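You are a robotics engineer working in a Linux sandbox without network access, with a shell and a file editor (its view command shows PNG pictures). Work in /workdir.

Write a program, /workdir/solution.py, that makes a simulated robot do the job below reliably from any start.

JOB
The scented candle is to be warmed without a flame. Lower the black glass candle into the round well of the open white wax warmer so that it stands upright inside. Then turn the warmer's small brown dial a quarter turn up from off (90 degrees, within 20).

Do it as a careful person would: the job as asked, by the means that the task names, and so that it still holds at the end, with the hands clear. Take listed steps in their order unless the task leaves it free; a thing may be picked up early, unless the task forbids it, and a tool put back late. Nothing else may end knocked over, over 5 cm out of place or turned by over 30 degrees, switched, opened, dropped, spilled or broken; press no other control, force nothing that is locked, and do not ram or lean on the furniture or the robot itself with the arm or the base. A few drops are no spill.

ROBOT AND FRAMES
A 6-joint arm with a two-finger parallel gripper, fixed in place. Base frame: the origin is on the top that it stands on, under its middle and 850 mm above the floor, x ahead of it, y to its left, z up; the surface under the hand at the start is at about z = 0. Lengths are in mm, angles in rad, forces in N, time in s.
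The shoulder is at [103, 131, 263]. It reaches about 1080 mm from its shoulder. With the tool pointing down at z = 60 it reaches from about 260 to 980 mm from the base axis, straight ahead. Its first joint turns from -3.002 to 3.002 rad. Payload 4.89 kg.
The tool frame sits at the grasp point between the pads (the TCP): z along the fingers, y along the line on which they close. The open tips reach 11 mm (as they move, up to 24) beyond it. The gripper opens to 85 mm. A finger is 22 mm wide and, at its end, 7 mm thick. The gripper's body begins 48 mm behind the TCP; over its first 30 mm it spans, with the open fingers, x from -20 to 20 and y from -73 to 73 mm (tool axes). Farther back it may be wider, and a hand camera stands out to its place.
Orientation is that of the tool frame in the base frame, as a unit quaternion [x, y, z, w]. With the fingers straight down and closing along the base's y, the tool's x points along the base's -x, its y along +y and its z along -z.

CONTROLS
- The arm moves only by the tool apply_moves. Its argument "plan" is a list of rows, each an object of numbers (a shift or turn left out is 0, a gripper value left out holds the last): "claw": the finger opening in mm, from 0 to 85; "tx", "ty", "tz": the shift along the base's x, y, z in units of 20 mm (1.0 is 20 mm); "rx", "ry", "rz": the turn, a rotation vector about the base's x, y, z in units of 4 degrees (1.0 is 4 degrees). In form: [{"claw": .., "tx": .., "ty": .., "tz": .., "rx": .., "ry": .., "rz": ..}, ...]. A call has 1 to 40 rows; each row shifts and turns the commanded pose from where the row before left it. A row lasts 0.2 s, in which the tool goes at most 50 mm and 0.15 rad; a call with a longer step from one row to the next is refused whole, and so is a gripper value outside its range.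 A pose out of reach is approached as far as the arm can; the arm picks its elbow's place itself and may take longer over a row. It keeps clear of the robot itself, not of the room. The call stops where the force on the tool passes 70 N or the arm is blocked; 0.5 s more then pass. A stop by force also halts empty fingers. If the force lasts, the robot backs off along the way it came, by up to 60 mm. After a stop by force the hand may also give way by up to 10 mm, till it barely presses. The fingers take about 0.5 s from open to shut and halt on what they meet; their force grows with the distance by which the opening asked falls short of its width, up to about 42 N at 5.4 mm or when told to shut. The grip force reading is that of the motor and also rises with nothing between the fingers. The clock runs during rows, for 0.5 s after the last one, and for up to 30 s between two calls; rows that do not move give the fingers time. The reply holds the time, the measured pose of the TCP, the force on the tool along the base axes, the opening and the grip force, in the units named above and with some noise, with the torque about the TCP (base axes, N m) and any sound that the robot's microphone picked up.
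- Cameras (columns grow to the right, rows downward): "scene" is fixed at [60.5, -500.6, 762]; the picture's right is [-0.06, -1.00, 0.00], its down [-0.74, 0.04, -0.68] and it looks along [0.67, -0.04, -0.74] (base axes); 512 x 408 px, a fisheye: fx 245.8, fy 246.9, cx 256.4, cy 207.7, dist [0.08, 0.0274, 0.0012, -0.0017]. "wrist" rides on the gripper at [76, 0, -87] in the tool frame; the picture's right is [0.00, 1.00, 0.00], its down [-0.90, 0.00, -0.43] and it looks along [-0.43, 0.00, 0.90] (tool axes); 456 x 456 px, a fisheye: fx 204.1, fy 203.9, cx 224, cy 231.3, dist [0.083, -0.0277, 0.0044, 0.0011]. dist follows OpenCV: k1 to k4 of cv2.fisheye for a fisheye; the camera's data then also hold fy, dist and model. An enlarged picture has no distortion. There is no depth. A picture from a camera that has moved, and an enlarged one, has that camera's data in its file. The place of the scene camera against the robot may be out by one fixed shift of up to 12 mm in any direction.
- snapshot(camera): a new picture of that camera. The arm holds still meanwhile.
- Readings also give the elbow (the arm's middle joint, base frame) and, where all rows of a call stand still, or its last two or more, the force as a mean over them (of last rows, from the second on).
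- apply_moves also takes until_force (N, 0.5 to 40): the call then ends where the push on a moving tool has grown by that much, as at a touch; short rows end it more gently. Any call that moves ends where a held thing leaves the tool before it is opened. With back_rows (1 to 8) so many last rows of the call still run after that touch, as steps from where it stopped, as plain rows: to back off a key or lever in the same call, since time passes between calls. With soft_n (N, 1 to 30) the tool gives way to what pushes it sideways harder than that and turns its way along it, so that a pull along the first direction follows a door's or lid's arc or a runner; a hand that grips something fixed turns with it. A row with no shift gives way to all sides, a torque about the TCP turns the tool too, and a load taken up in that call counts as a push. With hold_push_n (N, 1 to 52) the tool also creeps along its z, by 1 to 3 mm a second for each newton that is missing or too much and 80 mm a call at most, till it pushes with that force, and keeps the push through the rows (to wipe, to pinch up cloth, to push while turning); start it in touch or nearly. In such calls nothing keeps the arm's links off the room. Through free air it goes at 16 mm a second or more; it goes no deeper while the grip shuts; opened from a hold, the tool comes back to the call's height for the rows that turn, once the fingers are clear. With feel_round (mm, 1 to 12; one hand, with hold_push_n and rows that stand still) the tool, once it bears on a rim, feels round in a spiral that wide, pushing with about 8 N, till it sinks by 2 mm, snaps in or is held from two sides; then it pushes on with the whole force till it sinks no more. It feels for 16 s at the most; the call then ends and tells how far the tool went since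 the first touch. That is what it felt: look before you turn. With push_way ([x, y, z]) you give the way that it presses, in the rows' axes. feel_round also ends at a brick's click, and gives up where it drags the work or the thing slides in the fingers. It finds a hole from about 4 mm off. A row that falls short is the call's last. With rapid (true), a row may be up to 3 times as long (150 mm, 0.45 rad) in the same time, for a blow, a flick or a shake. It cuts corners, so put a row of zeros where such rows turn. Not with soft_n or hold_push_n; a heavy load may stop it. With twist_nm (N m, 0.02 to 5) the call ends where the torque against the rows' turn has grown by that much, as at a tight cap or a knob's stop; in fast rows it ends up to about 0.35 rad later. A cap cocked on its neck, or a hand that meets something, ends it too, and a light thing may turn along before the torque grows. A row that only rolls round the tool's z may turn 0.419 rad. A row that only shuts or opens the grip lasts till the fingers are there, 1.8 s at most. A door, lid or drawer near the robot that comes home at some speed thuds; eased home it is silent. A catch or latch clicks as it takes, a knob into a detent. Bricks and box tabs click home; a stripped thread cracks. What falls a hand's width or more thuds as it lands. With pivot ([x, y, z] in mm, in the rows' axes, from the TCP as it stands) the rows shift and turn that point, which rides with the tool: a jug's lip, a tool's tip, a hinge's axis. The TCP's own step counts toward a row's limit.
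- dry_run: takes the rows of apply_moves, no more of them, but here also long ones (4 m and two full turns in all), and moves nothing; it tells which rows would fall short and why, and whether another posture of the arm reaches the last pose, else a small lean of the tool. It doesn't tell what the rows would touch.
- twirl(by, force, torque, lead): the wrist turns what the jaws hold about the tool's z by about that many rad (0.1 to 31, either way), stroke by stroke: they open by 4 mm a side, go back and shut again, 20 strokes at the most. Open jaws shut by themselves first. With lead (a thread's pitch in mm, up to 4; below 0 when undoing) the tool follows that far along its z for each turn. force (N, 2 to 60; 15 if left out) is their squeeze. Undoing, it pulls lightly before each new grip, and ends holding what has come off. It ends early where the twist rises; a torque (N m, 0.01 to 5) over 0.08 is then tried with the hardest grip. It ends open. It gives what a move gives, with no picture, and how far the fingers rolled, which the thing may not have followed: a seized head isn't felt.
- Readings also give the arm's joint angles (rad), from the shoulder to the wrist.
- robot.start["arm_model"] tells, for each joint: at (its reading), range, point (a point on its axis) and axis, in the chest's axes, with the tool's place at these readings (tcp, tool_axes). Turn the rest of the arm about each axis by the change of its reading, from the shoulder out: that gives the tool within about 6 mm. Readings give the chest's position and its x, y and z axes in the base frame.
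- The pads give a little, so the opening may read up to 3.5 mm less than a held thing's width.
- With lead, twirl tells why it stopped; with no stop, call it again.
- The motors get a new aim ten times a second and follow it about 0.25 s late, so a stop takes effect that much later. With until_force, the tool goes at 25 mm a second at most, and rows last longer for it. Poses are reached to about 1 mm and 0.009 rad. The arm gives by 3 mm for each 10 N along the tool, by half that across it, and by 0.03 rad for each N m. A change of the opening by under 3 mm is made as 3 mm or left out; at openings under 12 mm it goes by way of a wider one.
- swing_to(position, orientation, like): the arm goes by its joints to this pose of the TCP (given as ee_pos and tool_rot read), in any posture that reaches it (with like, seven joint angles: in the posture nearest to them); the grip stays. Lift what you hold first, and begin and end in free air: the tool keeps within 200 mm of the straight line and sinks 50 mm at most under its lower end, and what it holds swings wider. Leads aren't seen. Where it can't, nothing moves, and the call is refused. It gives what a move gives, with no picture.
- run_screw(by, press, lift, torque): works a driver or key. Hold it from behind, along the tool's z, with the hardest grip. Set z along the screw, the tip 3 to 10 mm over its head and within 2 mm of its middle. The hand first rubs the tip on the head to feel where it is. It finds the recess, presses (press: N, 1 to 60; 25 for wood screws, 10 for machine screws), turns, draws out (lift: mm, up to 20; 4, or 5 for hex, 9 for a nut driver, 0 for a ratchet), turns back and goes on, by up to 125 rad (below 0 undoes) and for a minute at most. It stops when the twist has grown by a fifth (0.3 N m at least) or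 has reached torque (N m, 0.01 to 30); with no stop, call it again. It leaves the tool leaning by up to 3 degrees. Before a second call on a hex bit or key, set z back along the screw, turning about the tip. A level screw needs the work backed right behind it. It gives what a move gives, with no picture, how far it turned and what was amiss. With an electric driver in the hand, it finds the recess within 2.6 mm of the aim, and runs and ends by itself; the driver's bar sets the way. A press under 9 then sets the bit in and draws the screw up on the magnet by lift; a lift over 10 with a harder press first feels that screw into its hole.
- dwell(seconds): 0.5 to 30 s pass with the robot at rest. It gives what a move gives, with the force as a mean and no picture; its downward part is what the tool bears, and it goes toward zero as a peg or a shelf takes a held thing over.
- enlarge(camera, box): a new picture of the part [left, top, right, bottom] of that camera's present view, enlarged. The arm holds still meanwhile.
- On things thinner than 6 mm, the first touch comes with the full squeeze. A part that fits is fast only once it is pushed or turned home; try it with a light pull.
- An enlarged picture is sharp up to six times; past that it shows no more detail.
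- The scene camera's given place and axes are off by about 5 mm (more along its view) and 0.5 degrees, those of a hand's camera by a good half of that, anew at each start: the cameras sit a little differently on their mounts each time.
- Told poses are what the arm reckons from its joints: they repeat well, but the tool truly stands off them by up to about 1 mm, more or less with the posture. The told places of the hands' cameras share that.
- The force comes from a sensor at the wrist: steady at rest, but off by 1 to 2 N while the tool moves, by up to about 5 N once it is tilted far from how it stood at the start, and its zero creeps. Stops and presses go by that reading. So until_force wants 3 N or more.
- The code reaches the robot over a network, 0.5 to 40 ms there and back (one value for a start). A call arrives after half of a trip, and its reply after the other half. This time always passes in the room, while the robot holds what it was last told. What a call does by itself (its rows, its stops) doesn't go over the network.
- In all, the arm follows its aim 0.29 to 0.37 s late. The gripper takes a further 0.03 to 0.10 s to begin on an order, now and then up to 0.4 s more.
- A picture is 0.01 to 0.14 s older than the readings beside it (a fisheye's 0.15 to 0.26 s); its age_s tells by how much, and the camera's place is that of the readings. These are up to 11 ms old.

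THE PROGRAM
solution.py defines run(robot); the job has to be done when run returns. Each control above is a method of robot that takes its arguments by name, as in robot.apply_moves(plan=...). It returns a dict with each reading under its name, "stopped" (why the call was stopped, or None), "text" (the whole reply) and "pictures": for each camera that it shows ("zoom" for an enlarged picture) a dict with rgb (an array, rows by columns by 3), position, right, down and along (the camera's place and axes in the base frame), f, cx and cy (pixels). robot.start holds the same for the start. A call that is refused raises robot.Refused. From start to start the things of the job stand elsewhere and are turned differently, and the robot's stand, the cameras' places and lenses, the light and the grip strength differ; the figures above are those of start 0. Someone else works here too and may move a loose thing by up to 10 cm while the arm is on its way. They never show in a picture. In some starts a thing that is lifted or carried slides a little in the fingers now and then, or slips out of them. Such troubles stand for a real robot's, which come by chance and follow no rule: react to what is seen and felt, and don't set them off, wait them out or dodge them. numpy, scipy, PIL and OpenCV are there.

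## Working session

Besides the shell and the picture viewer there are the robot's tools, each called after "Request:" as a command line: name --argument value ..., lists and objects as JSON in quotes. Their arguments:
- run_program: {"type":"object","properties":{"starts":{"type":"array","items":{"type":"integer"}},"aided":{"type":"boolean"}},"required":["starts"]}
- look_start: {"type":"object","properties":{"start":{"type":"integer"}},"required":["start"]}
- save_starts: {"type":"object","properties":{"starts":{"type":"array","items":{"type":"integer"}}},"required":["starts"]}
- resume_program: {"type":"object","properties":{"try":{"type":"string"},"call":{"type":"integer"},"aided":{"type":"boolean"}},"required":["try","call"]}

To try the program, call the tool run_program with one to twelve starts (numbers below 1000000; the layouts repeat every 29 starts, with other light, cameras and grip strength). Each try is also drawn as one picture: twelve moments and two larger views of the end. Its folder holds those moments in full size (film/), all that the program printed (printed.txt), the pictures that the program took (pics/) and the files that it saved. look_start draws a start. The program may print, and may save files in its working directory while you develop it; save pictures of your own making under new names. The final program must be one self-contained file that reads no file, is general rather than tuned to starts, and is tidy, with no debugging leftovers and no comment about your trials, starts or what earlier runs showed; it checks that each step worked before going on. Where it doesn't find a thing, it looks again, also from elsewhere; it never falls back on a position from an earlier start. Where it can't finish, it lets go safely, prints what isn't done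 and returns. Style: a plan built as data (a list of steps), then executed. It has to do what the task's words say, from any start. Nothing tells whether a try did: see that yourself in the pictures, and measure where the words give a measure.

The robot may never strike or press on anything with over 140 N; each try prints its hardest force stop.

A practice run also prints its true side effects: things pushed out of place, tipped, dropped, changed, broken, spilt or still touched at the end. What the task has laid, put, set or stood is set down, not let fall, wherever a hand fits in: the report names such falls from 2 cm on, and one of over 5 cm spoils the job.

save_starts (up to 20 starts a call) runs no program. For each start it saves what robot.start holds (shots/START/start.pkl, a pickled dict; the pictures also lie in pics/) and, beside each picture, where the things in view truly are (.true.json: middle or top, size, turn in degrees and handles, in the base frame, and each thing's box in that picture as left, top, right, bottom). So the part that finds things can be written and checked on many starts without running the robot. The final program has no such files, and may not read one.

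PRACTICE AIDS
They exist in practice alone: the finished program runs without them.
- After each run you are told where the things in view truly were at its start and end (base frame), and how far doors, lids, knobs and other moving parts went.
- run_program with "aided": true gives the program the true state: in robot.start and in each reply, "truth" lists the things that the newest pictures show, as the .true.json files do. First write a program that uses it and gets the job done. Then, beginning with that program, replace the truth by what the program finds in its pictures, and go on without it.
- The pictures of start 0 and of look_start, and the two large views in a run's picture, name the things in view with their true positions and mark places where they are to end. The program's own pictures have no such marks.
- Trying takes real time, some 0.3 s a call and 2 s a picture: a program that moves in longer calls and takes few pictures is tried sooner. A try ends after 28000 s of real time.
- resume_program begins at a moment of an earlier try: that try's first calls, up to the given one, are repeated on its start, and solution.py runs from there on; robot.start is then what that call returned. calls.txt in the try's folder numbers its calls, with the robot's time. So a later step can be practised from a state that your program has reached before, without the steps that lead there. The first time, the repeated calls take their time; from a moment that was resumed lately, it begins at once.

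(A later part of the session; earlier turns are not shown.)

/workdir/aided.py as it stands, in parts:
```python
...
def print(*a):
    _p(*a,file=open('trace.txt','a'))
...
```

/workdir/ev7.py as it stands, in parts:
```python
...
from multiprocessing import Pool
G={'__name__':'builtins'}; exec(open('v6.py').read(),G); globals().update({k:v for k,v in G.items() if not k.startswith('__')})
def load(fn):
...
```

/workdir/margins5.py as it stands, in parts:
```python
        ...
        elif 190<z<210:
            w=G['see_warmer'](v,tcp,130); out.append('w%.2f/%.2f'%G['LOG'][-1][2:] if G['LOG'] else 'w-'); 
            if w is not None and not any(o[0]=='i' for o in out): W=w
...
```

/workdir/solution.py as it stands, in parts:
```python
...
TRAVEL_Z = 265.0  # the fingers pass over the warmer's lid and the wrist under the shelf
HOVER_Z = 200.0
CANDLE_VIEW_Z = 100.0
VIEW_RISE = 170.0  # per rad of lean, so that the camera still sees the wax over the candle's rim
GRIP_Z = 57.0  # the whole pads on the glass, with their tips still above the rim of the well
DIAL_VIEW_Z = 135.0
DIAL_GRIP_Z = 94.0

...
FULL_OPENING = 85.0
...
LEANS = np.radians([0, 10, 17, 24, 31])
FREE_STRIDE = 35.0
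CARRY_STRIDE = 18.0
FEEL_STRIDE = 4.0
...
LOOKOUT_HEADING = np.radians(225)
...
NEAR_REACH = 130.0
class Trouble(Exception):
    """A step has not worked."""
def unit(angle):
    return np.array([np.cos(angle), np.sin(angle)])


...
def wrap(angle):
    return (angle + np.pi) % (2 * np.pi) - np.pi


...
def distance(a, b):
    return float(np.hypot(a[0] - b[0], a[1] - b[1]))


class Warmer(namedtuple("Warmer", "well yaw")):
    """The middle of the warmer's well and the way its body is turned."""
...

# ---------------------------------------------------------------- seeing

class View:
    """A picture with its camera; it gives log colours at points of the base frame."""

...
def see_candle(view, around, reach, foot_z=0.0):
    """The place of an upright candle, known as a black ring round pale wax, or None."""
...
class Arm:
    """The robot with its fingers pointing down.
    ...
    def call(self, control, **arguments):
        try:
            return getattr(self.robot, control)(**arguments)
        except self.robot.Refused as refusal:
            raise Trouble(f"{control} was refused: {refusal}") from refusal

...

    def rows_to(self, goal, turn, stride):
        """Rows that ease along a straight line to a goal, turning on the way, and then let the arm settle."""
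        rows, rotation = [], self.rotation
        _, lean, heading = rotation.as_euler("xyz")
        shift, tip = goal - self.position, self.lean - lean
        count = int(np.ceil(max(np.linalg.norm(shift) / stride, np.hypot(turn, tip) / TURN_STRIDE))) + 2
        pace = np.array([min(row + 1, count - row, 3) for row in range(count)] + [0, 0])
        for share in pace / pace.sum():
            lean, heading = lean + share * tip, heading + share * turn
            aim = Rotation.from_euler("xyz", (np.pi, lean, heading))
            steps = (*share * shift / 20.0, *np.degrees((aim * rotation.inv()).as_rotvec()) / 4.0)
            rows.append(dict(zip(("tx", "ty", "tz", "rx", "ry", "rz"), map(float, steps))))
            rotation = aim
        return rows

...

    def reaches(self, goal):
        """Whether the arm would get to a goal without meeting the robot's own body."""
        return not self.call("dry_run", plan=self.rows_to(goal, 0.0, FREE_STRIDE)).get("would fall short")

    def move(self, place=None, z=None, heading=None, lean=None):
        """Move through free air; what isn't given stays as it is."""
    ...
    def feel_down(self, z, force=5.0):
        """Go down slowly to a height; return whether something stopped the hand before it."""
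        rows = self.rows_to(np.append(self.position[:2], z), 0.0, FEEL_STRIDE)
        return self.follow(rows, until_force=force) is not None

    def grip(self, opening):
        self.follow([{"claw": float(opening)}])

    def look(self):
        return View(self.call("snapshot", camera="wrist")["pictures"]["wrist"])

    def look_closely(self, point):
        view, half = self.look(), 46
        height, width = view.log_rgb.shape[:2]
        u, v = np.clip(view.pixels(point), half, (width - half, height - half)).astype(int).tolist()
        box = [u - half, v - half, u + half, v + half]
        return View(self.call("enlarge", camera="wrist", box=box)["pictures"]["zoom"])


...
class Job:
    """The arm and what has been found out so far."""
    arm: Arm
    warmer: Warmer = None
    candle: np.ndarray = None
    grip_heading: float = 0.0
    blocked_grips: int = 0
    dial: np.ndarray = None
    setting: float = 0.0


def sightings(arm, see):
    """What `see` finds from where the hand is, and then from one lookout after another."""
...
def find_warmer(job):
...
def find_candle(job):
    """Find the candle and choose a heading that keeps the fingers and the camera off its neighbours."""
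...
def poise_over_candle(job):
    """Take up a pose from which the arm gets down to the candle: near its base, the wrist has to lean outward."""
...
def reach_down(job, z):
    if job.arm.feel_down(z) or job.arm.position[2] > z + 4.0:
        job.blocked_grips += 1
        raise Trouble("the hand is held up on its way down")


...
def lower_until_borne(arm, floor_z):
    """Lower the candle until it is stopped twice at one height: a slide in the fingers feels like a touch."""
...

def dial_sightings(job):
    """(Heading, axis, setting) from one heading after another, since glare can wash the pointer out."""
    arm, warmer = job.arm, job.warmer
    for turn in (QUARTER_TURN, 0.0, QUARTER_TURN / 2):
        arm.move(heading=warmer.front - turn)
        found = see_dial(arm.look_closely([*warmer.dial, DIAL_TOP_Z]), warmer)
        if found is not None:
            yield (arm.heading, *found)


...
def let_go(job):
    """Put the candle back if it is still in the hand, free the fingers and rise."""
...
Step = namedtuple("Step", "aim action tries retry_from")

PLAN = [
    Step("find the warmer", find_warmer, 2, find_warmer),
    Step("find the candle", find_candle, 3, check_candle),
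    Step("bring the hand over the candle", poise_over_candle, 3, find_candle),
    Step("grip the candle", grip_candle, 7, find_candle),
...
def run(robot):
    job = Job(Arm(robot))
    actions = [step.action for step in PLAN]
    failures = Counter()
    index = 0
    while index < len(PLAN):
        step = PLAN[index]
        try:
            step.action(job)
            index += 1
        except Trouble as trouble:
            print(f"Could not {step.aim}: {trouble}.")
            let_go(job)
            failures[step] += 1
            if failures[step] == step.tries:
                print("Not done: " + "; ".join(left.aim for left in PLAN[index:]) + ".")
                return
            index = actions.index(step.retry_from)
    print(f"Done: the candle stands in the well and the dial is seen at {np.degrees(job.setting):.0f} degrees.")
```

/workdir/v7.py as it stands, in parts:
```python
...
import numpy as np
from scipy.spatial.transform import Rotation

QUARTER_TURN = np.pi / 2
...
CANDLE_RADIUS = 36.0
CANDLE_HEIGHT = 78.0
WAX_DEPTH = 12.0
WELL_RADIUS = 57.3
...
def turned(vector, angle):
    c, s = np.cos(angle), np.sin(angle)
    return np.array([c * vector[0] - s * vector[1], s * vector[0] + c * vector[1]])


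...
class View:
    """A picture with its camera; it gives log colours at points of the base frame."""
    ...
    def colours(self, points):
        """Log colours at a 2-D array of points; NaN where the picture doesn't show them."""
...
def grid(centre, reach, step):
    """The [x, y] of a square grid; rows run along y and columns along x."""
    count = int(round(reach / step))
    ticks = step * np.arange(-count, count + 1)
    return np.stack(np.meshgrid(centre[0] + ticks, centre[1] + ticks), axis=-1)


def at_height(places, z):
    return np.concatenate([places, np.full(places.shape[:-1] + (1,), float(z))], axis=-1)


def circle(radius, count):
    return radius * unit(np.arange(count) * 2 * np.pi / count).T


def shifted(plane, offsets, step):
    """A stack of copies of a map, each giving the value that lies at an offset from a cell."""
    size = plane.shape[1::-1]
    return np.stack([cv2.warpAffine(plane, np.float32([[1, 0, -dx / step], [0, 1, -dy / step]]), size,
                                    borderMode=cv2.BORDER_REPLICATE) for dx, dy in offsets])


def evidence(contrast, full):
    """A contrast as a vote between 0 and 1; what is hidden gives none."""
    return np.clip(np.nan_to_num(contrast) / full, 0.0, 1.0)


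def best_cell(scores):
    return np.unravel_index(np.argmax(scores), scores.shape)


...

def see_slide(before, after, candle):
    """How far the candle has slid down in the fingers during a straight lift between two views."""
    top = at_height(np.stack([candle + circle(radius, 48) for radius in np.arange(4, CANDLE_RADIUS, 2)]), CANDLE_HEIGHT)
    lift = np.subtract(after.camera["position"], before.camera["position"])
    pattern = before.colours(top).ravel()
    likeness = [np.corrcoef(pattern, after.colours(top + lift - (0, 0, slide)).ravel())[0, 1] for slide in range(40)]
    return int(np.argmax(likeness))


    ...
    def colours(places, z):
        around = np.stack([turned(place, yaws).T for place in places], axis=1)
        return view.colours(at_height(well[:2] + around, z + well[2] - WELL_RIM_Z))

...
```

View /workdir/chk178b.png

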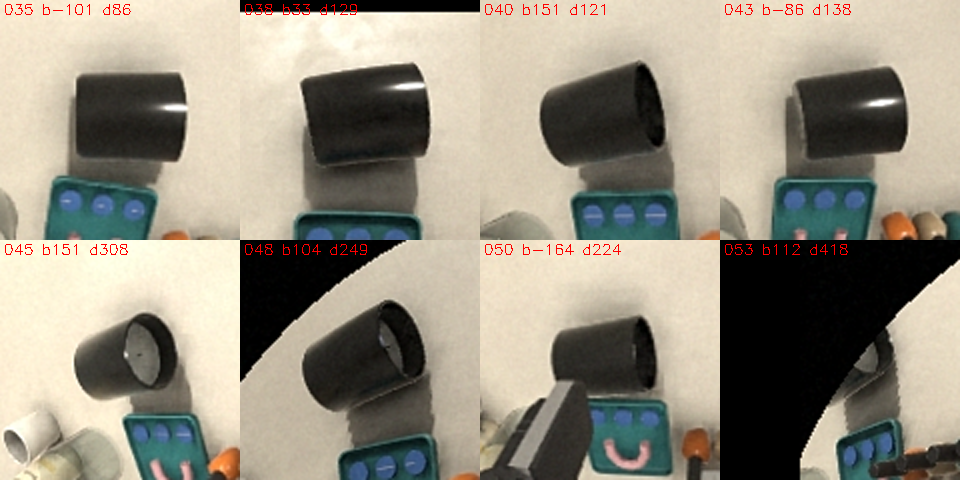

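```bash
cd /workdir && grep -h -A8 '"scented candle"' shots/0/pics/000_scene.true.json 2>/dev/null | head -20 | tr -d ' \n' | cut -c1-300; echo
cp v7.py v8.py && python3 - <<'E'
s=open('v8.py').read()
def rep(a,b):
    global s
    assert s.count(a)==1,a
    s=s.replace(a,b)
rep("from scipy.spatial.transform import Rotation\n","from scipy.optimize import minimize\nfrom scipy.spatial.transform import Rotation\n")
rep("CANDLE_HEIGHT = 78.0\n","CANDLE_FOOT_RADIUS = 34.0\nCANDLE_HEIGHT = 78.0\n")
rep('''def see_slide(''','''def lying_outline(eye, middle, mouth):
    """Places round the outline that a lying candle shows on the level of its axis, and the way out at each."""
    across, up = circle(1.0, 36).T
    ends = np.concatenate([
        np.column_stack([middle + turned((np.full(36, along), radius * across), mouth).T, radius * (1 + up)])
        for along, radius in ((CANDLE_HEIGHT / 2, CANDLE_RADIUS), (-CANDLE_HEIGHT / 2, CANDLE_FOOT_RADIUS))])
    flat = eye[:2] + (ends[:, :2] - eye[:2]) * (eye[2] - CANDLE_RADIUS) / (eye[2] - ends[:, 2:])
    corners = flat[ConvexHull(flat).vertices]
    corners = np.vstack([corners, corners[:1]])
    lengths = np.append(0.0, np.linalg.norm(np.diff(corners, axis=0), axis=1).cumsum())
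    places = np.stack([np.interp(np.linspace(0, lengths[-1], 120), lengths, axis) for axis in corners.T], axis=-1)
    ways = turned(np.gradient(places, axis=0).T, -QUARTER_TURN).T
    return places, ways / np.linalg.norm(ways, axis=1, keepdims=True)


def see_fallen(view, around, reach):
    """The middle of a candle on its side and the way its mouth, the wider end, shows; or None."""
    step, eye = 2.0, np.asarray(view.camera["position"])
    places = grid(around, reach + 60, step)
    grey = view.colours(at_height(places, CANDLE_RADIUS)).mean(axis=-1)
    body = np.sort(shifted(grey, np.vstack([circle(12.0, 6), circle(28.0, 12)]), step), axis=0)[14]
    scores = evidence(shifted(grey, circle(58.0, 24), step) - body, 2.0).mean(axis=0)
    scores[np.linalg.norm(places - around, axis=-1) > reach] = 0.0

    def misfit(pose, gap):
        edge, ways = lying_outline(eye, pose[:2], pose[2] / CANDLE_RADIUS)
        outside, inside = view.colours(at_height(np.stack([edge + gap * ways, edge - gap * ways]), CANDLE_RADIUS))
        return -evidence((outside - inside).mean(axis=-1), 2.0).mean()

    def fit(pose):
        for gap in (5.0, 1.5):
            result = minimize(misfit, pose, (gap,), "Nelder-Mead",
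                              options={"initial_simplex": pose + gap * np.eye(4, 3), "xatol": 0.2, "fatol": 0.002})
            pose = result.x
        return result

    middle = places[best_cell(scores)]
    fits=[fit(np.append(middle, CANDLE_RADIUS * mouth)) for mouth in np.radians(np.arange(0, 360, 45))]
    best = min(fits, key=lambda result: result.fun)
    LOG.append((scores.max(),[(round(-r.fun,3),np.round(r.x[:2]).tolist(),round(np.degrees(r.x[2]/36)%360)) for r in sorted(fits,key=lambda r:r.fun)]))
    return (best.x[:2], best.x[2] / CANDLE_RADIUS) if -best.fun > 0.5 else None
LOG=[]

def see_slide(''')
rep("from scipy.spatial.transform","from scipy.spatial import ConvexHull\nfrom scipy.spatial.transform")
open('v8.py','w').write(s)
E
cat > /tmp/f1.py <<'E'
import json, sys, glob, time, numpy as np
from PIL import Image
sys.path.insert(0,'/workdir')
import v8 as S
def load(f):
    p=json.load(open(f)); p['rgb']=np.array(Image.open(f[:-5]+'.png').convert('RGB')); return p
for f in sorted(glob.glob('/workdir/runs/029_start178/pics/*_wrist.json'))[10:18]:
    p=load(f); v=S.View(p); al=np.array(p['along']); tcp=np.array(p['position'][:2])+76*al[:2]/np.linalg.norm(al[:2])
    t=time.time(); r=S.see_fallen(v,tcp,350); sc,F=S.LOG[-1]
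    u=[];[u.append(x) for x in F if all(abs((x[2]-y[2]+180)%360-180)>30 for y in u)]
    print(f[-14:-11],'%.1fs %.2f'%(time.time()-t,sc),[(float(a),b,c) for a,b,c in u[:3]])
E
python3 /tmp/f1.py
```

```text
{"time_s":0.0,"things":[{"name":"scentedcandle","centre":[191.0,-281.0,39.0],"size":[72.0,72.0,78.0],"yaw":94.0,"tilt":0,"foot_top_z":[0.0,78.0],"box":[157,337,192,369]},{"name":"waxpot","top":[771.0,-134.0,60.0],"size":[95.0,95.0],"yaw":-45.0},{"name":"waxwarmerdial","centre":[718.0,-227.0,61.0],"h

035 0.4s 0.61 [(0.295, [483.0, -383.0], 144), (0.29, [483.0, -382.0], 325), (0.168, [491.0, -378.0], 233)]
038 0.4s 0.72 [(0.357, [481.0, -386.0], 324), (0.352, [484.0, -384.0], 143), (0.182, [485.0, -364.0], 228)]
040 0.4s 0.60 [(0.329, [485.0, -380.0], 144), (0.273, [485.0, -381.0], 329), (0.22, [481.0, -369.0], 236)]
043 0.4s 0.55 [(0.242, [482.0, -381.0], 325), (0.239, [483.0, -383.0], 145), (0.119, [478.0, -362.0], 48)]
045 0.5s 0.39 [(0.19, [486.0, -382.0], 143), (0.175, [487.0, -379.0], 331), (0.077, [501.0, -369.0], 263)]
048 0.3s 0.48 [(0.288, [485.0, -381.0], 153), (0.282, [484.0, -378.0], 339), (0.189, [479.0, -357.0], 70)]
050 0.4s 0.51 [(0.275, [486.0, -379.0], 143), (0.249, [486.0, -378.0], 323), (0.108, [512.0, -377.0], 39)]
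053 0.3s 0.35 [(0.119, [673.0, -50.0], 135), (0.085, [692.0, -68.0], 316), (0.046, [695.0, -80.0], 350)]
```

```bash
cd /workdir && cp v8.py solution.py && cat >> solution.py <<'E'

def run(robot):
    arm = Arm.__new__(Arm); arm.robot = robot; arm.reading = robot.start; arm.lean = 0.0
    print(sorted(robot.start))
    arm.shoulder_axis = np.array([0.0, 0.0])
    c = np.array([488.0, -381.0])
    for h in (225, 180, 135, 270):
        h = np.radians(h)
        arm.move(c - 76 * unit(h), heading=h)
        arm.look_closely([*c, 36])
    for h in (144,):
        h = np.radians(h)
        arm.move(c, heading=h)
        arm.move(z=200)
        arm.look_closely([*c, 36])
E
```

```text
(no output)
```

Request:
resume_program --try "029_start178" --call 28

```text
start 178: the program ran to its end; ended at 65 s after 16 calls; force stops 0; side effects: candle tipped; candle was dropped, not set down; scented candle was let fall 14 cm into its place; picture: runs/030_start178/film.png
truly, at the start (base frame, mm): scented candle middle [519.0, -403.0, 39.0], turned 104.0 degrees; wax pot top [806.0, -170.0, 60.0], turned -45.0 degrees; wax warmer dial middle [753.0, -262.0, 61.0], turned to 0.0 degrees (shut 0.0, open 180.0); brush soap bottle pump middle [706.0, -419.0, 171.0], slid to -0.0 (shut 0.0, open 13.0); nail polish bottle middle [520.0, -237.0, 38.0], turned -25.0 degrees; nail polish bottle middle [495.0, -212.0, 38.0], turned -35.0 degrees; nail polish bottle middle [470.0, -187.0, 38.0], turned -45.0 degrees; cleaning tablet middle [532.0, -295.0, 7.0], turned -45.0 degrees; cleaning tablet middle [554.0, -316.0, 7.0], turned -45.0 degrees; nail polish bottle middle [449.0, -166.0, 38.0], turned -25.0 degrees; cleaning tablet middle [575.0, -337.0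, 7.0], turned -45.0 degrees; mouth guard dish middle [576.0, -293.0, 6.0], turned -45.0 degrees; mouth guard middle [594.0, -276.0, 10.0], turned -45.0 degrees; nail polish bottle middle [424.0, -141.0, 38.0], turned -35.0 degrees; soaking cup middle [658.0, -375.0, 35.0], turned -45.0 degrees; brush soap bottle middle [711.0, -414.0, 73.0], turned -45.0 degrees
truly, at the end (base frame, mm): scented candle middle [488.0, -381.0, 35.0], turned 56.0 degrees; wax pot top [806.0, -170.0, 60.0], turned -45.0 degrees; wax warmer dial middle [753.0, -262.0, 61.0], turned to 0.0 degrees (shut 0.0, open 180.0); cleaning tablet middle [554.0, -316.0, 7.0], turned -45.0 degrees; cleaning tablet middle [532.0, -295.0, 7.0], turned -45.0 degrees; cleaning tablet middle [575.0, -337.0, 7.0], turned -45.0 degrees; brush soap bottle pump middle [706.0, -419.0, 171.0], slid to -0.0 (shut 0.0, open 13.0); nail polish bottle middle [520.0, -237.0, 38.0], turned -25.0 degrees; mouth guard dish middle [576.0, -293.0, 6.0], turned -45.0 degrees; mouth guard middle [594.0, -276.0, 10.0], turned -45.0 degrees; nail polish bottle middle [495.0, -212.0, 38.0], turned -35.0 degrees; soaking cup middle [658.0, -375.0, 35.0], turned -45.0 degrees; nail polish bottle middle [470.0, -187.0, 38.0], turned -45.0 degrees; brush soap bottle middle [711.0, -414.0, 73.0], turned -45.0 degrees; nail polish bottle middle [449.0, -166.0, 38.0], turned -25.0 degrees; rinsing cup middle [689.0, -463.0, 30.0], turned -45.0 degrees
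truly, parts that move: wax warmer dial turns from 0 (shut) to 180 (open) degrees: 0 at the start, 0 to 0 on the way, 0 at the end; brush soap bottle pump slides from 0 (shut) to 13 (open) mm: -0 at the start, -0 to -0 on the way, -0 at the end; nail lamp sixty second button slides from 0 (shut) to 4 (open) mm: -0 at the start, -0 to -0 on the way, -0 at the end; wax warmer lid turns from 0 (shut) to 88 (open) degrees: 88 at the start, 88 to 88 on the way, 88 at the end; nail lamp thirty second button slides from 0 (shut) to 4 (open) mm: -0 at the start, -0 to -0 on the way, -0 at the end
['arm_model', 'chest axes', 'chest position', 'ee_pos', 'elbow', 'force', 'gripper_force', 'gripper_width', 'joint angles', "joints allow a turn about the tool's z of", 'mean force', 'moment', 'pictures', 'stopped', 'text', 'time', 'tool_rot']
```

```bash
cd /workdir && cp v7.py solution.py && cat > /tmp/f2.py <<'E'
import json, sys, glob, time, numpy as np, cv2
from PIL import Image
sys.path.insert(0,'/workdir')
import v8 as S
def load(f):
    p=json.load(open(f)); p['rgb']=np.array(Image.open(f[:-5]+'.png').convert('RGB')); return p
ims=[]
for f in sorted(glob.glob('/workdir/runs/030_start178/pics/*_zoom.json')):
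    p=load(f); v=S.View(p)
    r=S.see_fallen(v,np.array([488.,-381]),20); sc,F=S.LOG[-1]
    u=[];[u.append(x) for x in F if all(abs((x[2]-y[2]+180)%360-180)>30 for y in u)]
    print(f[-14:],'%.2f'%(sc),[(float(a),b,c) for a,b,c in u[:3]])
    c=np.array(u[0][1]); m=np.radians(144)
    g=S.grid((0,0),70,0.5); pts=c+g[...,:1]*S.unit(m)+g[...,1:]*S.unit(m+np.pi/2)
    im=np.nan_to_num(np.exp(v.colours(S.at_height(pts,36)))-6).clip(0,255).astype(np.uint8).copy()
    e,w=S.lying_outline(np.array(p['position']),c,m)
    for q in e[::2]:
        d=S.turned(q-c,-m); cv2.circle(im,(int(round(140+2*d[0])),int(round(140+2*d[1]))),0,(255,0,0),-1)
    ims.append(im)
Image.fromarray(np.hstack(ims)).save('/workdir/chk178c.png')
E
python3 /tmp/f2.py
```

```text
/039_zoom.json 0.67 [(0.458, [483.0, -383.0], 144), (0.423, [483.0, -381.0], 326), (0.234, [482.0, -370.0], 237)]
/042_zoom.json 0.68 [(0.461, [484.0, -380.0], 145), (0.424, [484.0, -378.0], 326), (0.241, [483.0, -367.0], 237)]
/046_zoom.json 0.66 [(0.457, [486.0, -379.0], 145), (0.421, [487.0, -377.0], 326), (0.241, [485.0, -367.0], 236)]
/050_zoom.json 0.67 [(0.46, [484.0, -386.0], 145), (0.429, [484.0, -384.0], 326), (0.242, [483.0, -373.0], 236)]
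/055_zoom.json 0.60 [(0.463, [486.0, -379.0], 145), (0.415, [486.0, -376.0], 327), (0.094, [496.0, -370.0], 26)]
```

View /workdir/chk178c.png

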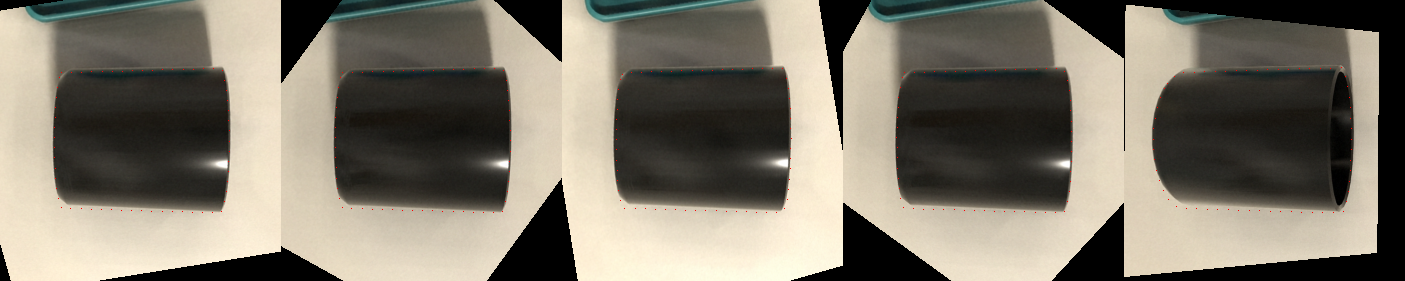

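```bash
cd /workdir && cat > /tmp/f3.py <<'E'
import json, sys, glob, numpy as np
from PIL import Image
sys.path.insert(0,'/workdir')
def load(f):
    p=json.load(open(f)); p['rgb']=np.array(Image.open(f[:-5]+'.png').convert('RGB')); return p
src=open('/workdir/v8.py').read()
fs=sorted(glob.glob('/workdir/runs/030_start178/pics/*_zoom.json'))[:3]+sorted(glob.glob('/workdir/runs/029_start178/pics/*_wrist.json'))[10:17]
P=[load(f) for f in fs]
for rm,rf,gap in ((36,33,1.5),(36,32,1.5),(35.5,32,1.5),(35,32,1.5),(35,31,1.5),(35.5,32,2.5),(36,32,2.5)):
    G={'__name__':'builtins'}
    exec(src.replace("(CANDLE_HEIGHT / 2, CANDLE_RADIUS)",f"(CANDLE_HEIGHT / 2, {rm})").replace("FOOT_RADIUS = 34.0",f"FOOT_RADIUS = {rf}").replace("(5.0, 1.5)",f"(5.0, {gap})"),G)
    out=[]
    for p in P:
        G['see_fallen'](G['View'](p),np.array([488.,-381]),20); sc,F=G['LOG'][-1]
        t=max([x[0] for x in F if abs(x[2]-145)<20]+[0]); w=max([x[0] for x in F if abs(x[2]-145)>=20]+[0])
        out.append('%.2f/%.2f'%(t,w))
    print(rm,rf,gap,' '.join(out).replace('0.','.'))
E
python3 /tmp/f3.py
```

```text
36 33 1.5 .50/.42 .50/.42 .50/.42 .32/.27 .38/.36 .38/.29 .26/.24 .23/.18 .32/.29 .29/.25
36 32 1.5 .51/.40 .52/.41 .51/.41 .34/.26 .41/.35 .40/.30 .28/.24 .25/.18 .34/.29 .30/.26
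35.5 32 1.5 .52/.41 .52/.41 .52/.41 .35/.26 .42/.36 .41/.32 .28/.24 .26/.18 .34/.29 .31/.27
35 32 1.5 .52/.42 .51/.41 .52/.42 .35/.27 .44/.37 .42/.35 .29/.24 .27/.18 .36/.31 .32/.28
35 31 1.5 .47/.37 .47/.37 .47/.38 .36/.25 .42/.35 .40/.35 .28/.24 .26/.18 .35/.32 .33/.29
35.5 32 2.5 .57/.52 .56/.52 .57/.52 .47/.38 .56/.49 .53/.47 .39/.35 .39/.26 .46/.42 .43/.40
36 32 2.5 .56/.50 .56/.50 .56/.51 .46/.37 .54/.48 .52/.44 .38/.34 .38/.26 .46/.40 .42/.39
```

```bash
cd /workdir && python3 - <<'E'
s=open('v8.py').read()
def rep(a,b):
    global s
    assert s.count(a)==1,a
    s=s.replace(a,b)
rep("CANDLE_FOOT_RADIUS = 34.0","CANDLE_FOOT_RADIUS = 32.0")
i=s.index("    middle = places[best_cell(scores)]\n"); j=s.index("def see_slide(")
s=s[:i]+'''    guess = places[best_cell(scores)]
    best = min((fit(np.append(guess, CANDLE_RADIUS * mouth)) for mouth in np.radians(np.arange(0, 360, 45))),
               key=lambda result: result.fun)
    return Fallen(best.x[:2], best.x[2] / CANDLE_RADIUS) if -best.fun > least_fit else None


'''+s[j:]
rep('''def see_fallen(view, around, reach):
    """The middle of a candle on its side and the way its mouth, the wider end, shows; or None."""''',
'''def see_fallen(view, around, reach, least_fit=0.2):
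    """A candle on its side, known by its black outline that widens toward the mouth, or None."""''')
rep('''

# ---------------------------------------------------------------- seeing
''','''

class Fallen(namedtuple("Fallen", "middle mouth")):
    """The middle of a candle that lies on its side and the way its mouth shows."""

    @property
    def grip_place(self):
        return self.middle + (GRIP_Z - CANDLE_HEIGHT / 2) * unit(self.mouth)


# ---------------------------------------------------------------- seeing
''')
rep("DIAL_VIEW_Z = 135.0\n","FALLEN_GRIP_Z = 39.0\nDIAL_VIEW_Z = 135.0\n")
rep("FREE_STRIDE = 35.0\n","FALLEN_LEAN = np.radians(15)  # keeps the wrist off the bench when it is tipped back a quarter turn\nRIGHTING_HEADINGS = np.radians([90, 70, 110, 20])  # the tipped wrist hangs over the bench's front edge\nCAMERA_OFFSET = 76.0\nFREE_STRIDE = 35.0\n")
rep("    grip_heading: float = 0.0\n","    fallen: Fallen = None\n    grip_heading: float = 0.0\n")
rep('''    def reaches(self, goal):
        """Whether the arm would get to a goal without meeting the robot's own body."""
        return not self.call("dry_run", plan=self.rows_to(goal, 0.0, FREE_STRIDE)).get("would fall short")
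''','''    def reaches(self, goal, lean=None):
        """Whether the arm would get to a goal without meeting the robot's own body."""
        return not self.call("dry_run", plan=self.rows_to(goal, 0.0, FREE_STRIDE, lean)).get("would fall short")
''')
rep('''    def rows_to(self, goal, turn, stride):''','''    def rows_to(self, goal, turn, stride, goal_lean=None):''')
rep("self.lean - lean\n","(self.lean if goal_lean is None else goal_lean) - lean\n")
rep('''def dial_sightings(job):''','''def find_fallen(job):
    arm = job.arm
    for guess in sightings(arm, see_fallen):
        arm.move(guess.middle - CAMERA_OFFSET * unit(LOOKOUT_HEADING), heading=LOOKOUT_HEADING)
        view = arm.look_closely([*guess.middle, CANDLE_RADIUS])
        job.fallen = see_fallen(view, guess.middle, 20.0, least_fit=0.33)
        if job.fallen is not None:
            return
    raise Trouble("no candle is seen lying on the bench")


def grip_fallen(job):
    """Take the candle across its width, with the wrist leaning toward its mouth."""
    arm = job.arm
    arm.move(job.fallen.grip_place, heading=job.fallen.mouth)
    arm.move(z=HOVER_Z)
    fallen = see_fallen(arm.look(), job.fallen.middle, 20.0)
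    if fallen is None or distance(fallen.middle, job.fallen.middle) > 12.0:
        raise Trouble("the candle is no longer where it was seen")
    arm.move(job.fallen._replace(middle=fallen.middle).grip_place, lean=FALLEN_LEAN)
    reach_down(job, FALLEN_GRIP_Z)
    arm.grip(0.0)
    if not arm.holds_candle:
        raise Trouble("the fingers have not closed on the candle")


def right_fallen(job):
    """Tip the wrist back a quarter turn, which turns the mouth up, and set the candle down where it last stood."""
    arm = job.arm
    place, lean = job.fallen.middle if job.candle is None else job.candle, FALLEN_LEAN - QUARTER_TURN
    arm.move(z=TRAVEL_Z)
    for heading in RIGHTING_HEADINGS:
        arm.move(place, heading=heading)
        if arm.reaches(np.append(place, HOVER_Z), lean):
            break
    else:
        raise Trouble("the wrist has no room to tip back")
    arm.move(z=HOVER_Z, lean=lean)
    if not lower_until_borne(arm, 0.0):
        raise Trouble("the candle has not come down on the bench")
    arm.grip(FULL_OPENING)
    arm.move(z=TRAVEL_Z)


def dial_sightings(job):''')
rep('''PLAN = [
    Step("find the warmer", find_warmer, 2, find_warmer),
    Step("find the candle", find_candle, 3, check_candle),
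''','''# Taken only where the candle isn't found standing; they lead back to the head of the plan.
RESCUE = [
    Step("find the candle lying on its side", find_fallen, 3, check_candle),
    Step("grip the fallen candle", grip_fallen, 3, find_fallen),
    Step("stand the fallen candle up", right_fallen, 3, find_candle),
]

PLAN = [
    Step("find the warmer", find_warmer, 2, find_warmer),
    Step("find the candle", find_candle, 5, find_fallen),
''')
rep('''    actions = [step.action for step in PLAN]
    failures = Counter()
    index = 0
    while index < len(PLAN):
        step = PLAN[index]
''','''    steps = RESCUE + PLAN
    actions = [step.action for step in steps]
    failures = Counter()
    index = len(RESCUE)
    while index < len(steps):
        step = steps[index]
''')
rep("for left in PLAN[index:])","for left in steps[index:])")
open('v8.py','w').write(s)
E
cat > resume_wrap.txt <<'E'


def run(robot):
    class Proxy:
        Refused = robot.Refused
        start = dict(robot.start)
        def __getattr__(self, n): return getattr(robot, n)
    job = Job(Arm(Proxy())); job.candle = np.array([519.0, -403.0]); job.warmer = Warmer(np.array([806.0, -170.0]), -0.785)
    for action in (find_fallen, grip_fallen, right_fallen, find_candle):
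        action(job)
        print(action.__name__, job.fallen, job.candle, job.arm.position, job.arm.opening, np.round(job.arm.reading["joint angles"], 2), job.arm.reading["time"])
E
cat v8.py resume_wrap.txt > solution.py; python3 -c "import solution"
cat > /tmp/f4.py <<'E'
import json, sys, glob, numpy as np, cv2
from PIL import Image
from multiprocessing import Pool
cv2.setNumThreads(1)
def load(f):
    p=json.load(open(f)); p['rgb']=np.array(Image.open(f[:-5]+'.png').convert('RGB')); return p
G={'__name__':'builtins'}
exec(open('/workdir/v8.py').read().replace("if -best.fun > least_fit else None",", -best.fun"),G)
def one(f):
    p=load(f)
    if p['position'][2]<335: return None
    al=np.array(p['along']); tcp=np.array(p['position'][:2])+76*al[:2]/np.linalg.norm(al[:2])
    r,s=G['see_fallen'](G['View'](p),tcp,350)
    return round(float(s),2),f[14:-11],np.round(r.middle).tolist()
fs=[f for f in sorted(glob.glob('/workdir/runs/0[12]*/pics/*_wrist.json')) if '029_start178' not in f and '000_' not in f]
with Pool(2) as P: R=sorted([r for r in P.map(one,fs,chunksize=8) if r],reverse=True)
print(len(R),[sum(r[0]>t for r in R) for t in (.15,.2,.25,.3)]); [print(r) for r in R[:10]]
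E
python3 /tmp/f4.py
```

```text
895 [279, 64, 6, 0]
(0.3, '027_start152/pics/012', [540.0, -275.0])
(0.29, '028_start152/pics/012', [540.0, -275.0])
(0.27, '012_start108/pics/192', [449.0, -329.0])
(0.27, '010_start8/pics/009', [379.0, -234.0])
(0.26, '029_start182/pics/009', [383.0, -226.0])
(0.26, '029_start174/pics/012', [540.0, -276.0])
(0.25, '028_start171/pics/010', [608.0, -579.0])
(0.25, '025_start142/pics/071', [627.0, -572.0])
(0.25, '025_start123/pics/051', [540.0, -273.0])
(0.25, '024_start136/pics/040', [540.0, -273.0])
```

Request:
resume_program --try "029_start178" --call 28

```text
start 178: the program ran to its end; ended at 103 s after 24 calls; force stops 0; side effects: candle was dropped, not set down; scented candle was let fall 14 cm into its place; picture: runs/031_start178/film.png
truly, at the start (base frame, mm): scented candle middle [519.0, -403.0, 39.0], turned 104.0 degrees; wax pot top [806.0, -170.0, 60.0], turned -45.0 degrees; wax warmer dial middle [753.0, -262.0, 61.0], turned to 0.0 degrees (shut 0.0, open 180.0); brush soap bottle pump middle [706.0, -419.0, 171.0], slid to -0.0 (shut 0.0, open 13.0); nail polish bottle middle [520.0, -237.0, 38.0], turned -25.0 degrees; nail polish bottle middle [495.0, -212.0, 38.0], turned -35.0 degrees; nail polish bottle middle [470.0, -187.0, 38.0], turned -45.0 degrees; cleaning tablet middle [532.0, -295.0, 7.0], turned -45.0 degrees; cleaning tablet middle [554.0, -316.0, 7.0], turned -45.0 degrees; nail polish bottle middle [449.0, -166.0, 38.0], turned -25.0 degrees; cleaning tablet middle [575.0, -337.0, 7.0], turned -45.0 degrees; mouth guard dish middle [576.0, -293.0, 6.0], turned -45.0 degrees; mouth guard middle [594.0, -276.0, 10.0], turned -45.0 degrees; nail polish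 bottle middle [424.0, -141.0, 38.0], turned -35.0 degrees; soaking cup middle [658.0, -375.0, 35.0], turned -45.0 degrees; brush soap bottle middle [711.0, -414.0, 73.0], turned -45.0 degrees
truly, at the end (base frame, mm): scented candle middle [519.0, -398.0, 39.0], turned 46.0 degrees; wax warmer dial middle [753.0, -262.0, 61.0], turned to 0.0 degrees (shut 0.0, open 180.0); brush soap bottle pump middle [706.0, -419.0, 171.0], slid to -0.0 (shut 0.0, open 13.0); cleaning tablet middle [575.0, -337.0, 7.0], turned -45.0 degrees; cleaning tablet middle [554.0, -316.0, 7.0], turned -45.0 degrees; soaking cup middle [658.0, -375.0, 35.0], turned -45.0 degrees; brush soap bottle middle [711.0, -414.0, 73.0], turned -45.0 degrees; cleaning tablet middle [532.0, -295.0, 7.0], turned -45.0 degrees; mouth guard dish middle [576.0, -293.0, 6.0], turned -45.0 degrees; nail polish bottle middle [520.0, -237.0, 38.0], turned -25.0 degrees; mouth guard middle [594.0, -276.0, 10.0], turned -45.0 degrees; rinsing cup middle [689.0, -463.0, 30.0], turned -45.0 degrees; nail polish bottle middle [495.0, -212.0, 38.0], turned -35.0 degrees; make-up brush middle [790.0, -440.0, 82.0], turned -45.0 degrees; nail polish bottle middle [470.0, -187.0, 38.0], turned -45.0 degrees; nail polish bottle middle [449.0, -166.0, 38.0], turned -25.0 degrees
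truly, parts that move: wax warmer dial turns from 0 (shut) to 180 (open) degrees: 0 at the start, 0 to 0 on the way, 0 at the end; brush soap bottle pump slides from 0 (shut) to 13 (open) mm: -0 at the start, -0 to -0 on the way, -0 at the end
find_fallen Fallen(middle=array([ 483.5192282 , -382.21880899]), mouth=np.float64(2.5398715381738173)) [ 519. -403.] [ 537.  -329.8  264.4] 84.8 [-0.84  0.26  0.    1.75  2.01  1.57 -1.62] 47.2
grip_fallen Fallen(middle=array([ 483.5192282 , -382.21880899]), mouth=np.float64(2.5398715381738173)) [ 519. -403.] [ 472.4 -368.6   40.7] 70.5 [-1.02  0.59  0.    2.19  3.02  1.46 -0.41] 67.6
right_fallen Fallen(middle=array([ 483.5192282 , -382.21880899]), mouth=np.float64(2.5398715381738173)) [ 519. -403.] [ 519.8 -403.4  265.4] 85.2 [-1.12  1.    0.    0.74  0.46  1.13  0.13] 92.5
find_candle Fallen(middle=array([ 483.5192282 , -382.21880899]), mouth=np.float64(2.5398715381738173)) [ 516.2390002  -398.60593136] [ 521.7 -398.9  264.9] 85.2 [-0.93  0.33  0.    1.66  1.98  1.57 -1.72] 103.2
```

```bash
cd /workdir && cp v7.py solution.py && cat > /tmp/f5.py <<'E'
import json, sys, glob, numpy as np, cv2
from PIL import Image
from multiprocessing import Pool
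cv2.setNumThreads(1)
def load(f):
    p=json.load(open(f)); p['rgb']=np.array(Image.open(f[:-5]+'.png').convert('RGB')); return p
src=open('/workdir/v8.py').read().replace("if -best.fun > least_fit else None",", -best.fun")
src=src.replace("at_height(places, CANDLE_RADIUS)).mean(axis=-1)","at_height(places, CANDLE_RADIUS)).max(axis=-1)")
V={}
for name,expr in (('min2',"evidence((outside - inside).min(axis=-1), 2.0)"),('min1',"evidence((outside - inside).min(axis=-1), 1.0)")):
    G={'__name__':'builtins'}; exec(src.replace("evidence((outside - inside).mean(axis=-1), 2.0)",expr),G); V[name]=G
def one(f):
    p=load(f)
    if p['position'][2]<280: return None
    al=np.array(p['along']); tcp=np.array(p['position'][:2])+76*al[:2]/np.linalg.norm(al[:2])
    out=[]
    for G in V.values():
        r,s=G['see_fallen'](G['View'](p),*((np.array([488.,-381]),20) if 'zoom' in f else (tcp,350))); out.append((round(float(s),2),np.round(r.middle).tolist(),round(np.degrees(r.mouth)%360)))
    return out,f[14:-5]
pos=sorted(glob.glob('/workdir/runs/030_start178/pics/*_zoom.json'))[:2]+sorted(glob.glob('/workdir/runs/029_start178/pics/*_wrist.json'))[10:17]
for f in pos: print(one(f))
fs=[f for f in sorted(glob.glob('/workdir/runs/02[4-9]*/pics/*_wrist.json')) if '029_start178' not in f and '000_' not in f]
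with Pool(2) as P: R=[r for r in P.map(one,fs,chunksize=8) if r]
for k in (0,1):
    R.sort(key=lambda r:-r[0][k][0]); print(len(R),[(r[0][k][:2],r[1][:12]) for r in R[:6]])
E
python3 /tmp/f5.py; python3 - <<'E'
import glob, numpy as np
from PIL import Image
fs=sorted(glob.glob('/workdir/runs/031_start178/pics/*.png')); print([f[-13:] for f in fs])
Image.fromarray(np.hstack([np.array(Image.open(f).convert('RGB').resize((300,300))) for f in fs[-4:]])).save('/workdir/chk178d.png')
E
```

```text
([(0.48, [484.0, -382.0], 145), (0.78, [484.0, -382.0], 146)], '030_start178/pics/039_zoom')
([(0.48, [485.0, -380.0], 146), (0.78, [485.0, -379.0], 146)], '030_start178/pics/042_zoom')
([(0.32, [483.0, -383.0], 144), (0.63, [483.0, -383.0], 144)], '029_start178/pics/035_wrist')
([(0.39, [482.0, -385.0], 143), (0.71, [482.0, -385.0], 144)], '029_start178/pics/038_wrist')
([(0.38, [485.0, -383.0], 145), (0.64, [485.0, -382.0], 145)], '029_start178/pics/040_wrist')
([(0.26, [483.0, -383.0], 145), (0.51, [483.0, -382.0], 145)], '029_start178/pics/043_wrist')
([(0.25, [486.0, -381.0], 145), (0.48, [486.0, -381.0], 145)], '029_start178/pics/045_wrist')
([(0.33, [487.0, -384.0], 139), (0.56, [486.0, -385.0], 142)], '029_start178/pics/048_wrist')
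([(0.28, [484.0, -381.0], 145), (0.5, [484.0, -381.0], 146)], '029_start178/pics/050_wrist')
545 [((0.25, [625.0, -573.0]), '025_start142'), ((0.25, [609.0, -579.0]), '028_start171'), ((0.25, [384.0, -225.0]), '029_start182'), ((0.24, [627.0, -569.0]), '025_start142'), ((0.24, [615.0, -579.0]), '028_start171'), ((0.23, [628.0, -569.0]), '025_start142')]
545 [((0.47, [626.0, -572.0]), '025_start142'), ((0.47, [587.0, 4.0]), '029_start183'), ((0.46, [609.0, -579.0]), '028_start171'), ((0.46, [383.0, -226.0]), '029_start182'), ((0.46, [615.0, -578.0]), '028_start171'), ((0.45, [631.0, -568.0]), '025_start142')]
['038_wrist.png', '041_wrist.png', '/042_zoom.png', '046_wrist.png', '065_wrist.png', '068_wrist.png']
```

View /workdir/chk178d.png

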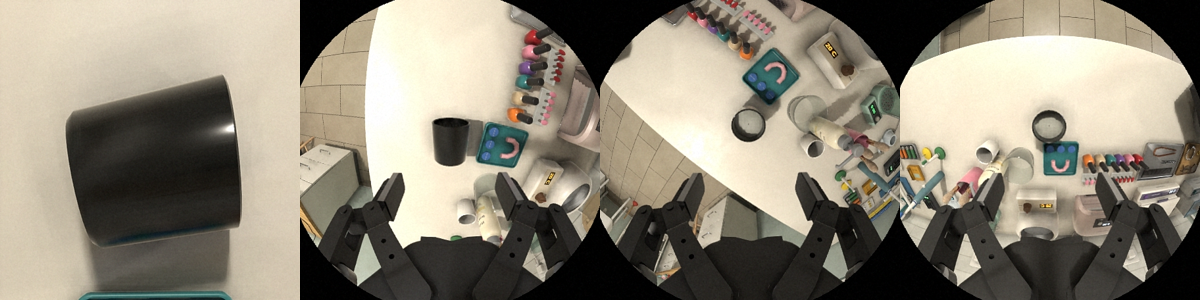

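```bash
cd /workdir && python3 - <<'E'
s=open('v8.py').read()
def rep(a,b):
    global s
    assert s.count(a)==1,a
    s=s.replace(a,b)
rep("at_height(places, CANDLE_RADIUS)).mean(axis=-1)","at_height(places, CANDLE_RADIUS)).max(axis=-1)")
rep("evidence((outside - inside).mean(axis=-1), 2.0)","evidence((outside - inside).min(axis=-1), 1.5)")
rep("least_fit=0.2)","least_fit=0.27)")
rep("least_fit=0.33)","least_fit=0.42)")
open('v8.py','w').write(s)
E
cat > lay_wrap.txt <<'E'


_run8 = run
def run(robot):
    job = Job(Arm(robot)); arm = job.arm
    find_warmer(job)
    rng = np.random.default_rng(int(abs(robot.start["ee_pos"][0]) * 10) + SEED)
    for attempt in range(5):
        try:
            find_candle(job)
            poise_over_candle(job)
            arm.move(z=HOVER_Z)
            reach_down(job, CANDLE_VIEW_Z + VIEW_RISE * arm.lean)
            c = see_candle(arm.look(), job.candle, NEAR_REACH)
            arm.move(z=TRAVEL_Z, lean=0.0)
            if c is None or distance(c, job.candle) > 12:
                continue
            job.candle = c
            arm.move(c, heading=np.radians(90))
            arm.move(z=HOVER_Z, lean=FALLEN_LEAN - QUARTER_TURN)
            reach_down(job, GRIP_Z)
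            arm.grip(0.0)
            arm.move(z=120)
            arm.move(z=TRAVEL_Z, lean=FALLEN_LEAN)
            mouth = rng.uniform(-np.pi, np.pi)
            target = c + rng.uniform(0, 40) * unit(np.radians(-45))
            arm.move(target, heading=mouth)
            arm.move(z=HOVER_Z)
            arm.feel_down(25)
            print('harness: laid at', arm.position, 'mouth', round(np.degrees(arm.heading)))
            arm.grip(85); arm.move(z=TRAVEL_Z); arm.move((450, -200), lean=0.0, heading=np.pi)
            break
        except Trouble as t:
            print('harness:', t); let_go(job)
    class Proxy:
        Refused = robot.Refused
        start = dict(robot.start, **arm.reading)
        def __getattr__(self, n): return getattr(robot, n)
    _run8(Proxy())

_sf = see_fallen
def see_fallen(view, around, reach, least_fit=0.27):
    r = _sf(view, around, reach, least_fit)
    if least_fit > 0.3: print('zoom', np.round(around), None if r is None else (np.round(r.middle), round(np.degrees(wrap(r.mouth)))))
    return r
E
(cat v8.py; sed 's/SEED/1/' lay_wrap.txt) > solution.py; python3 -c "import solution"
```

```text
(no output)
```

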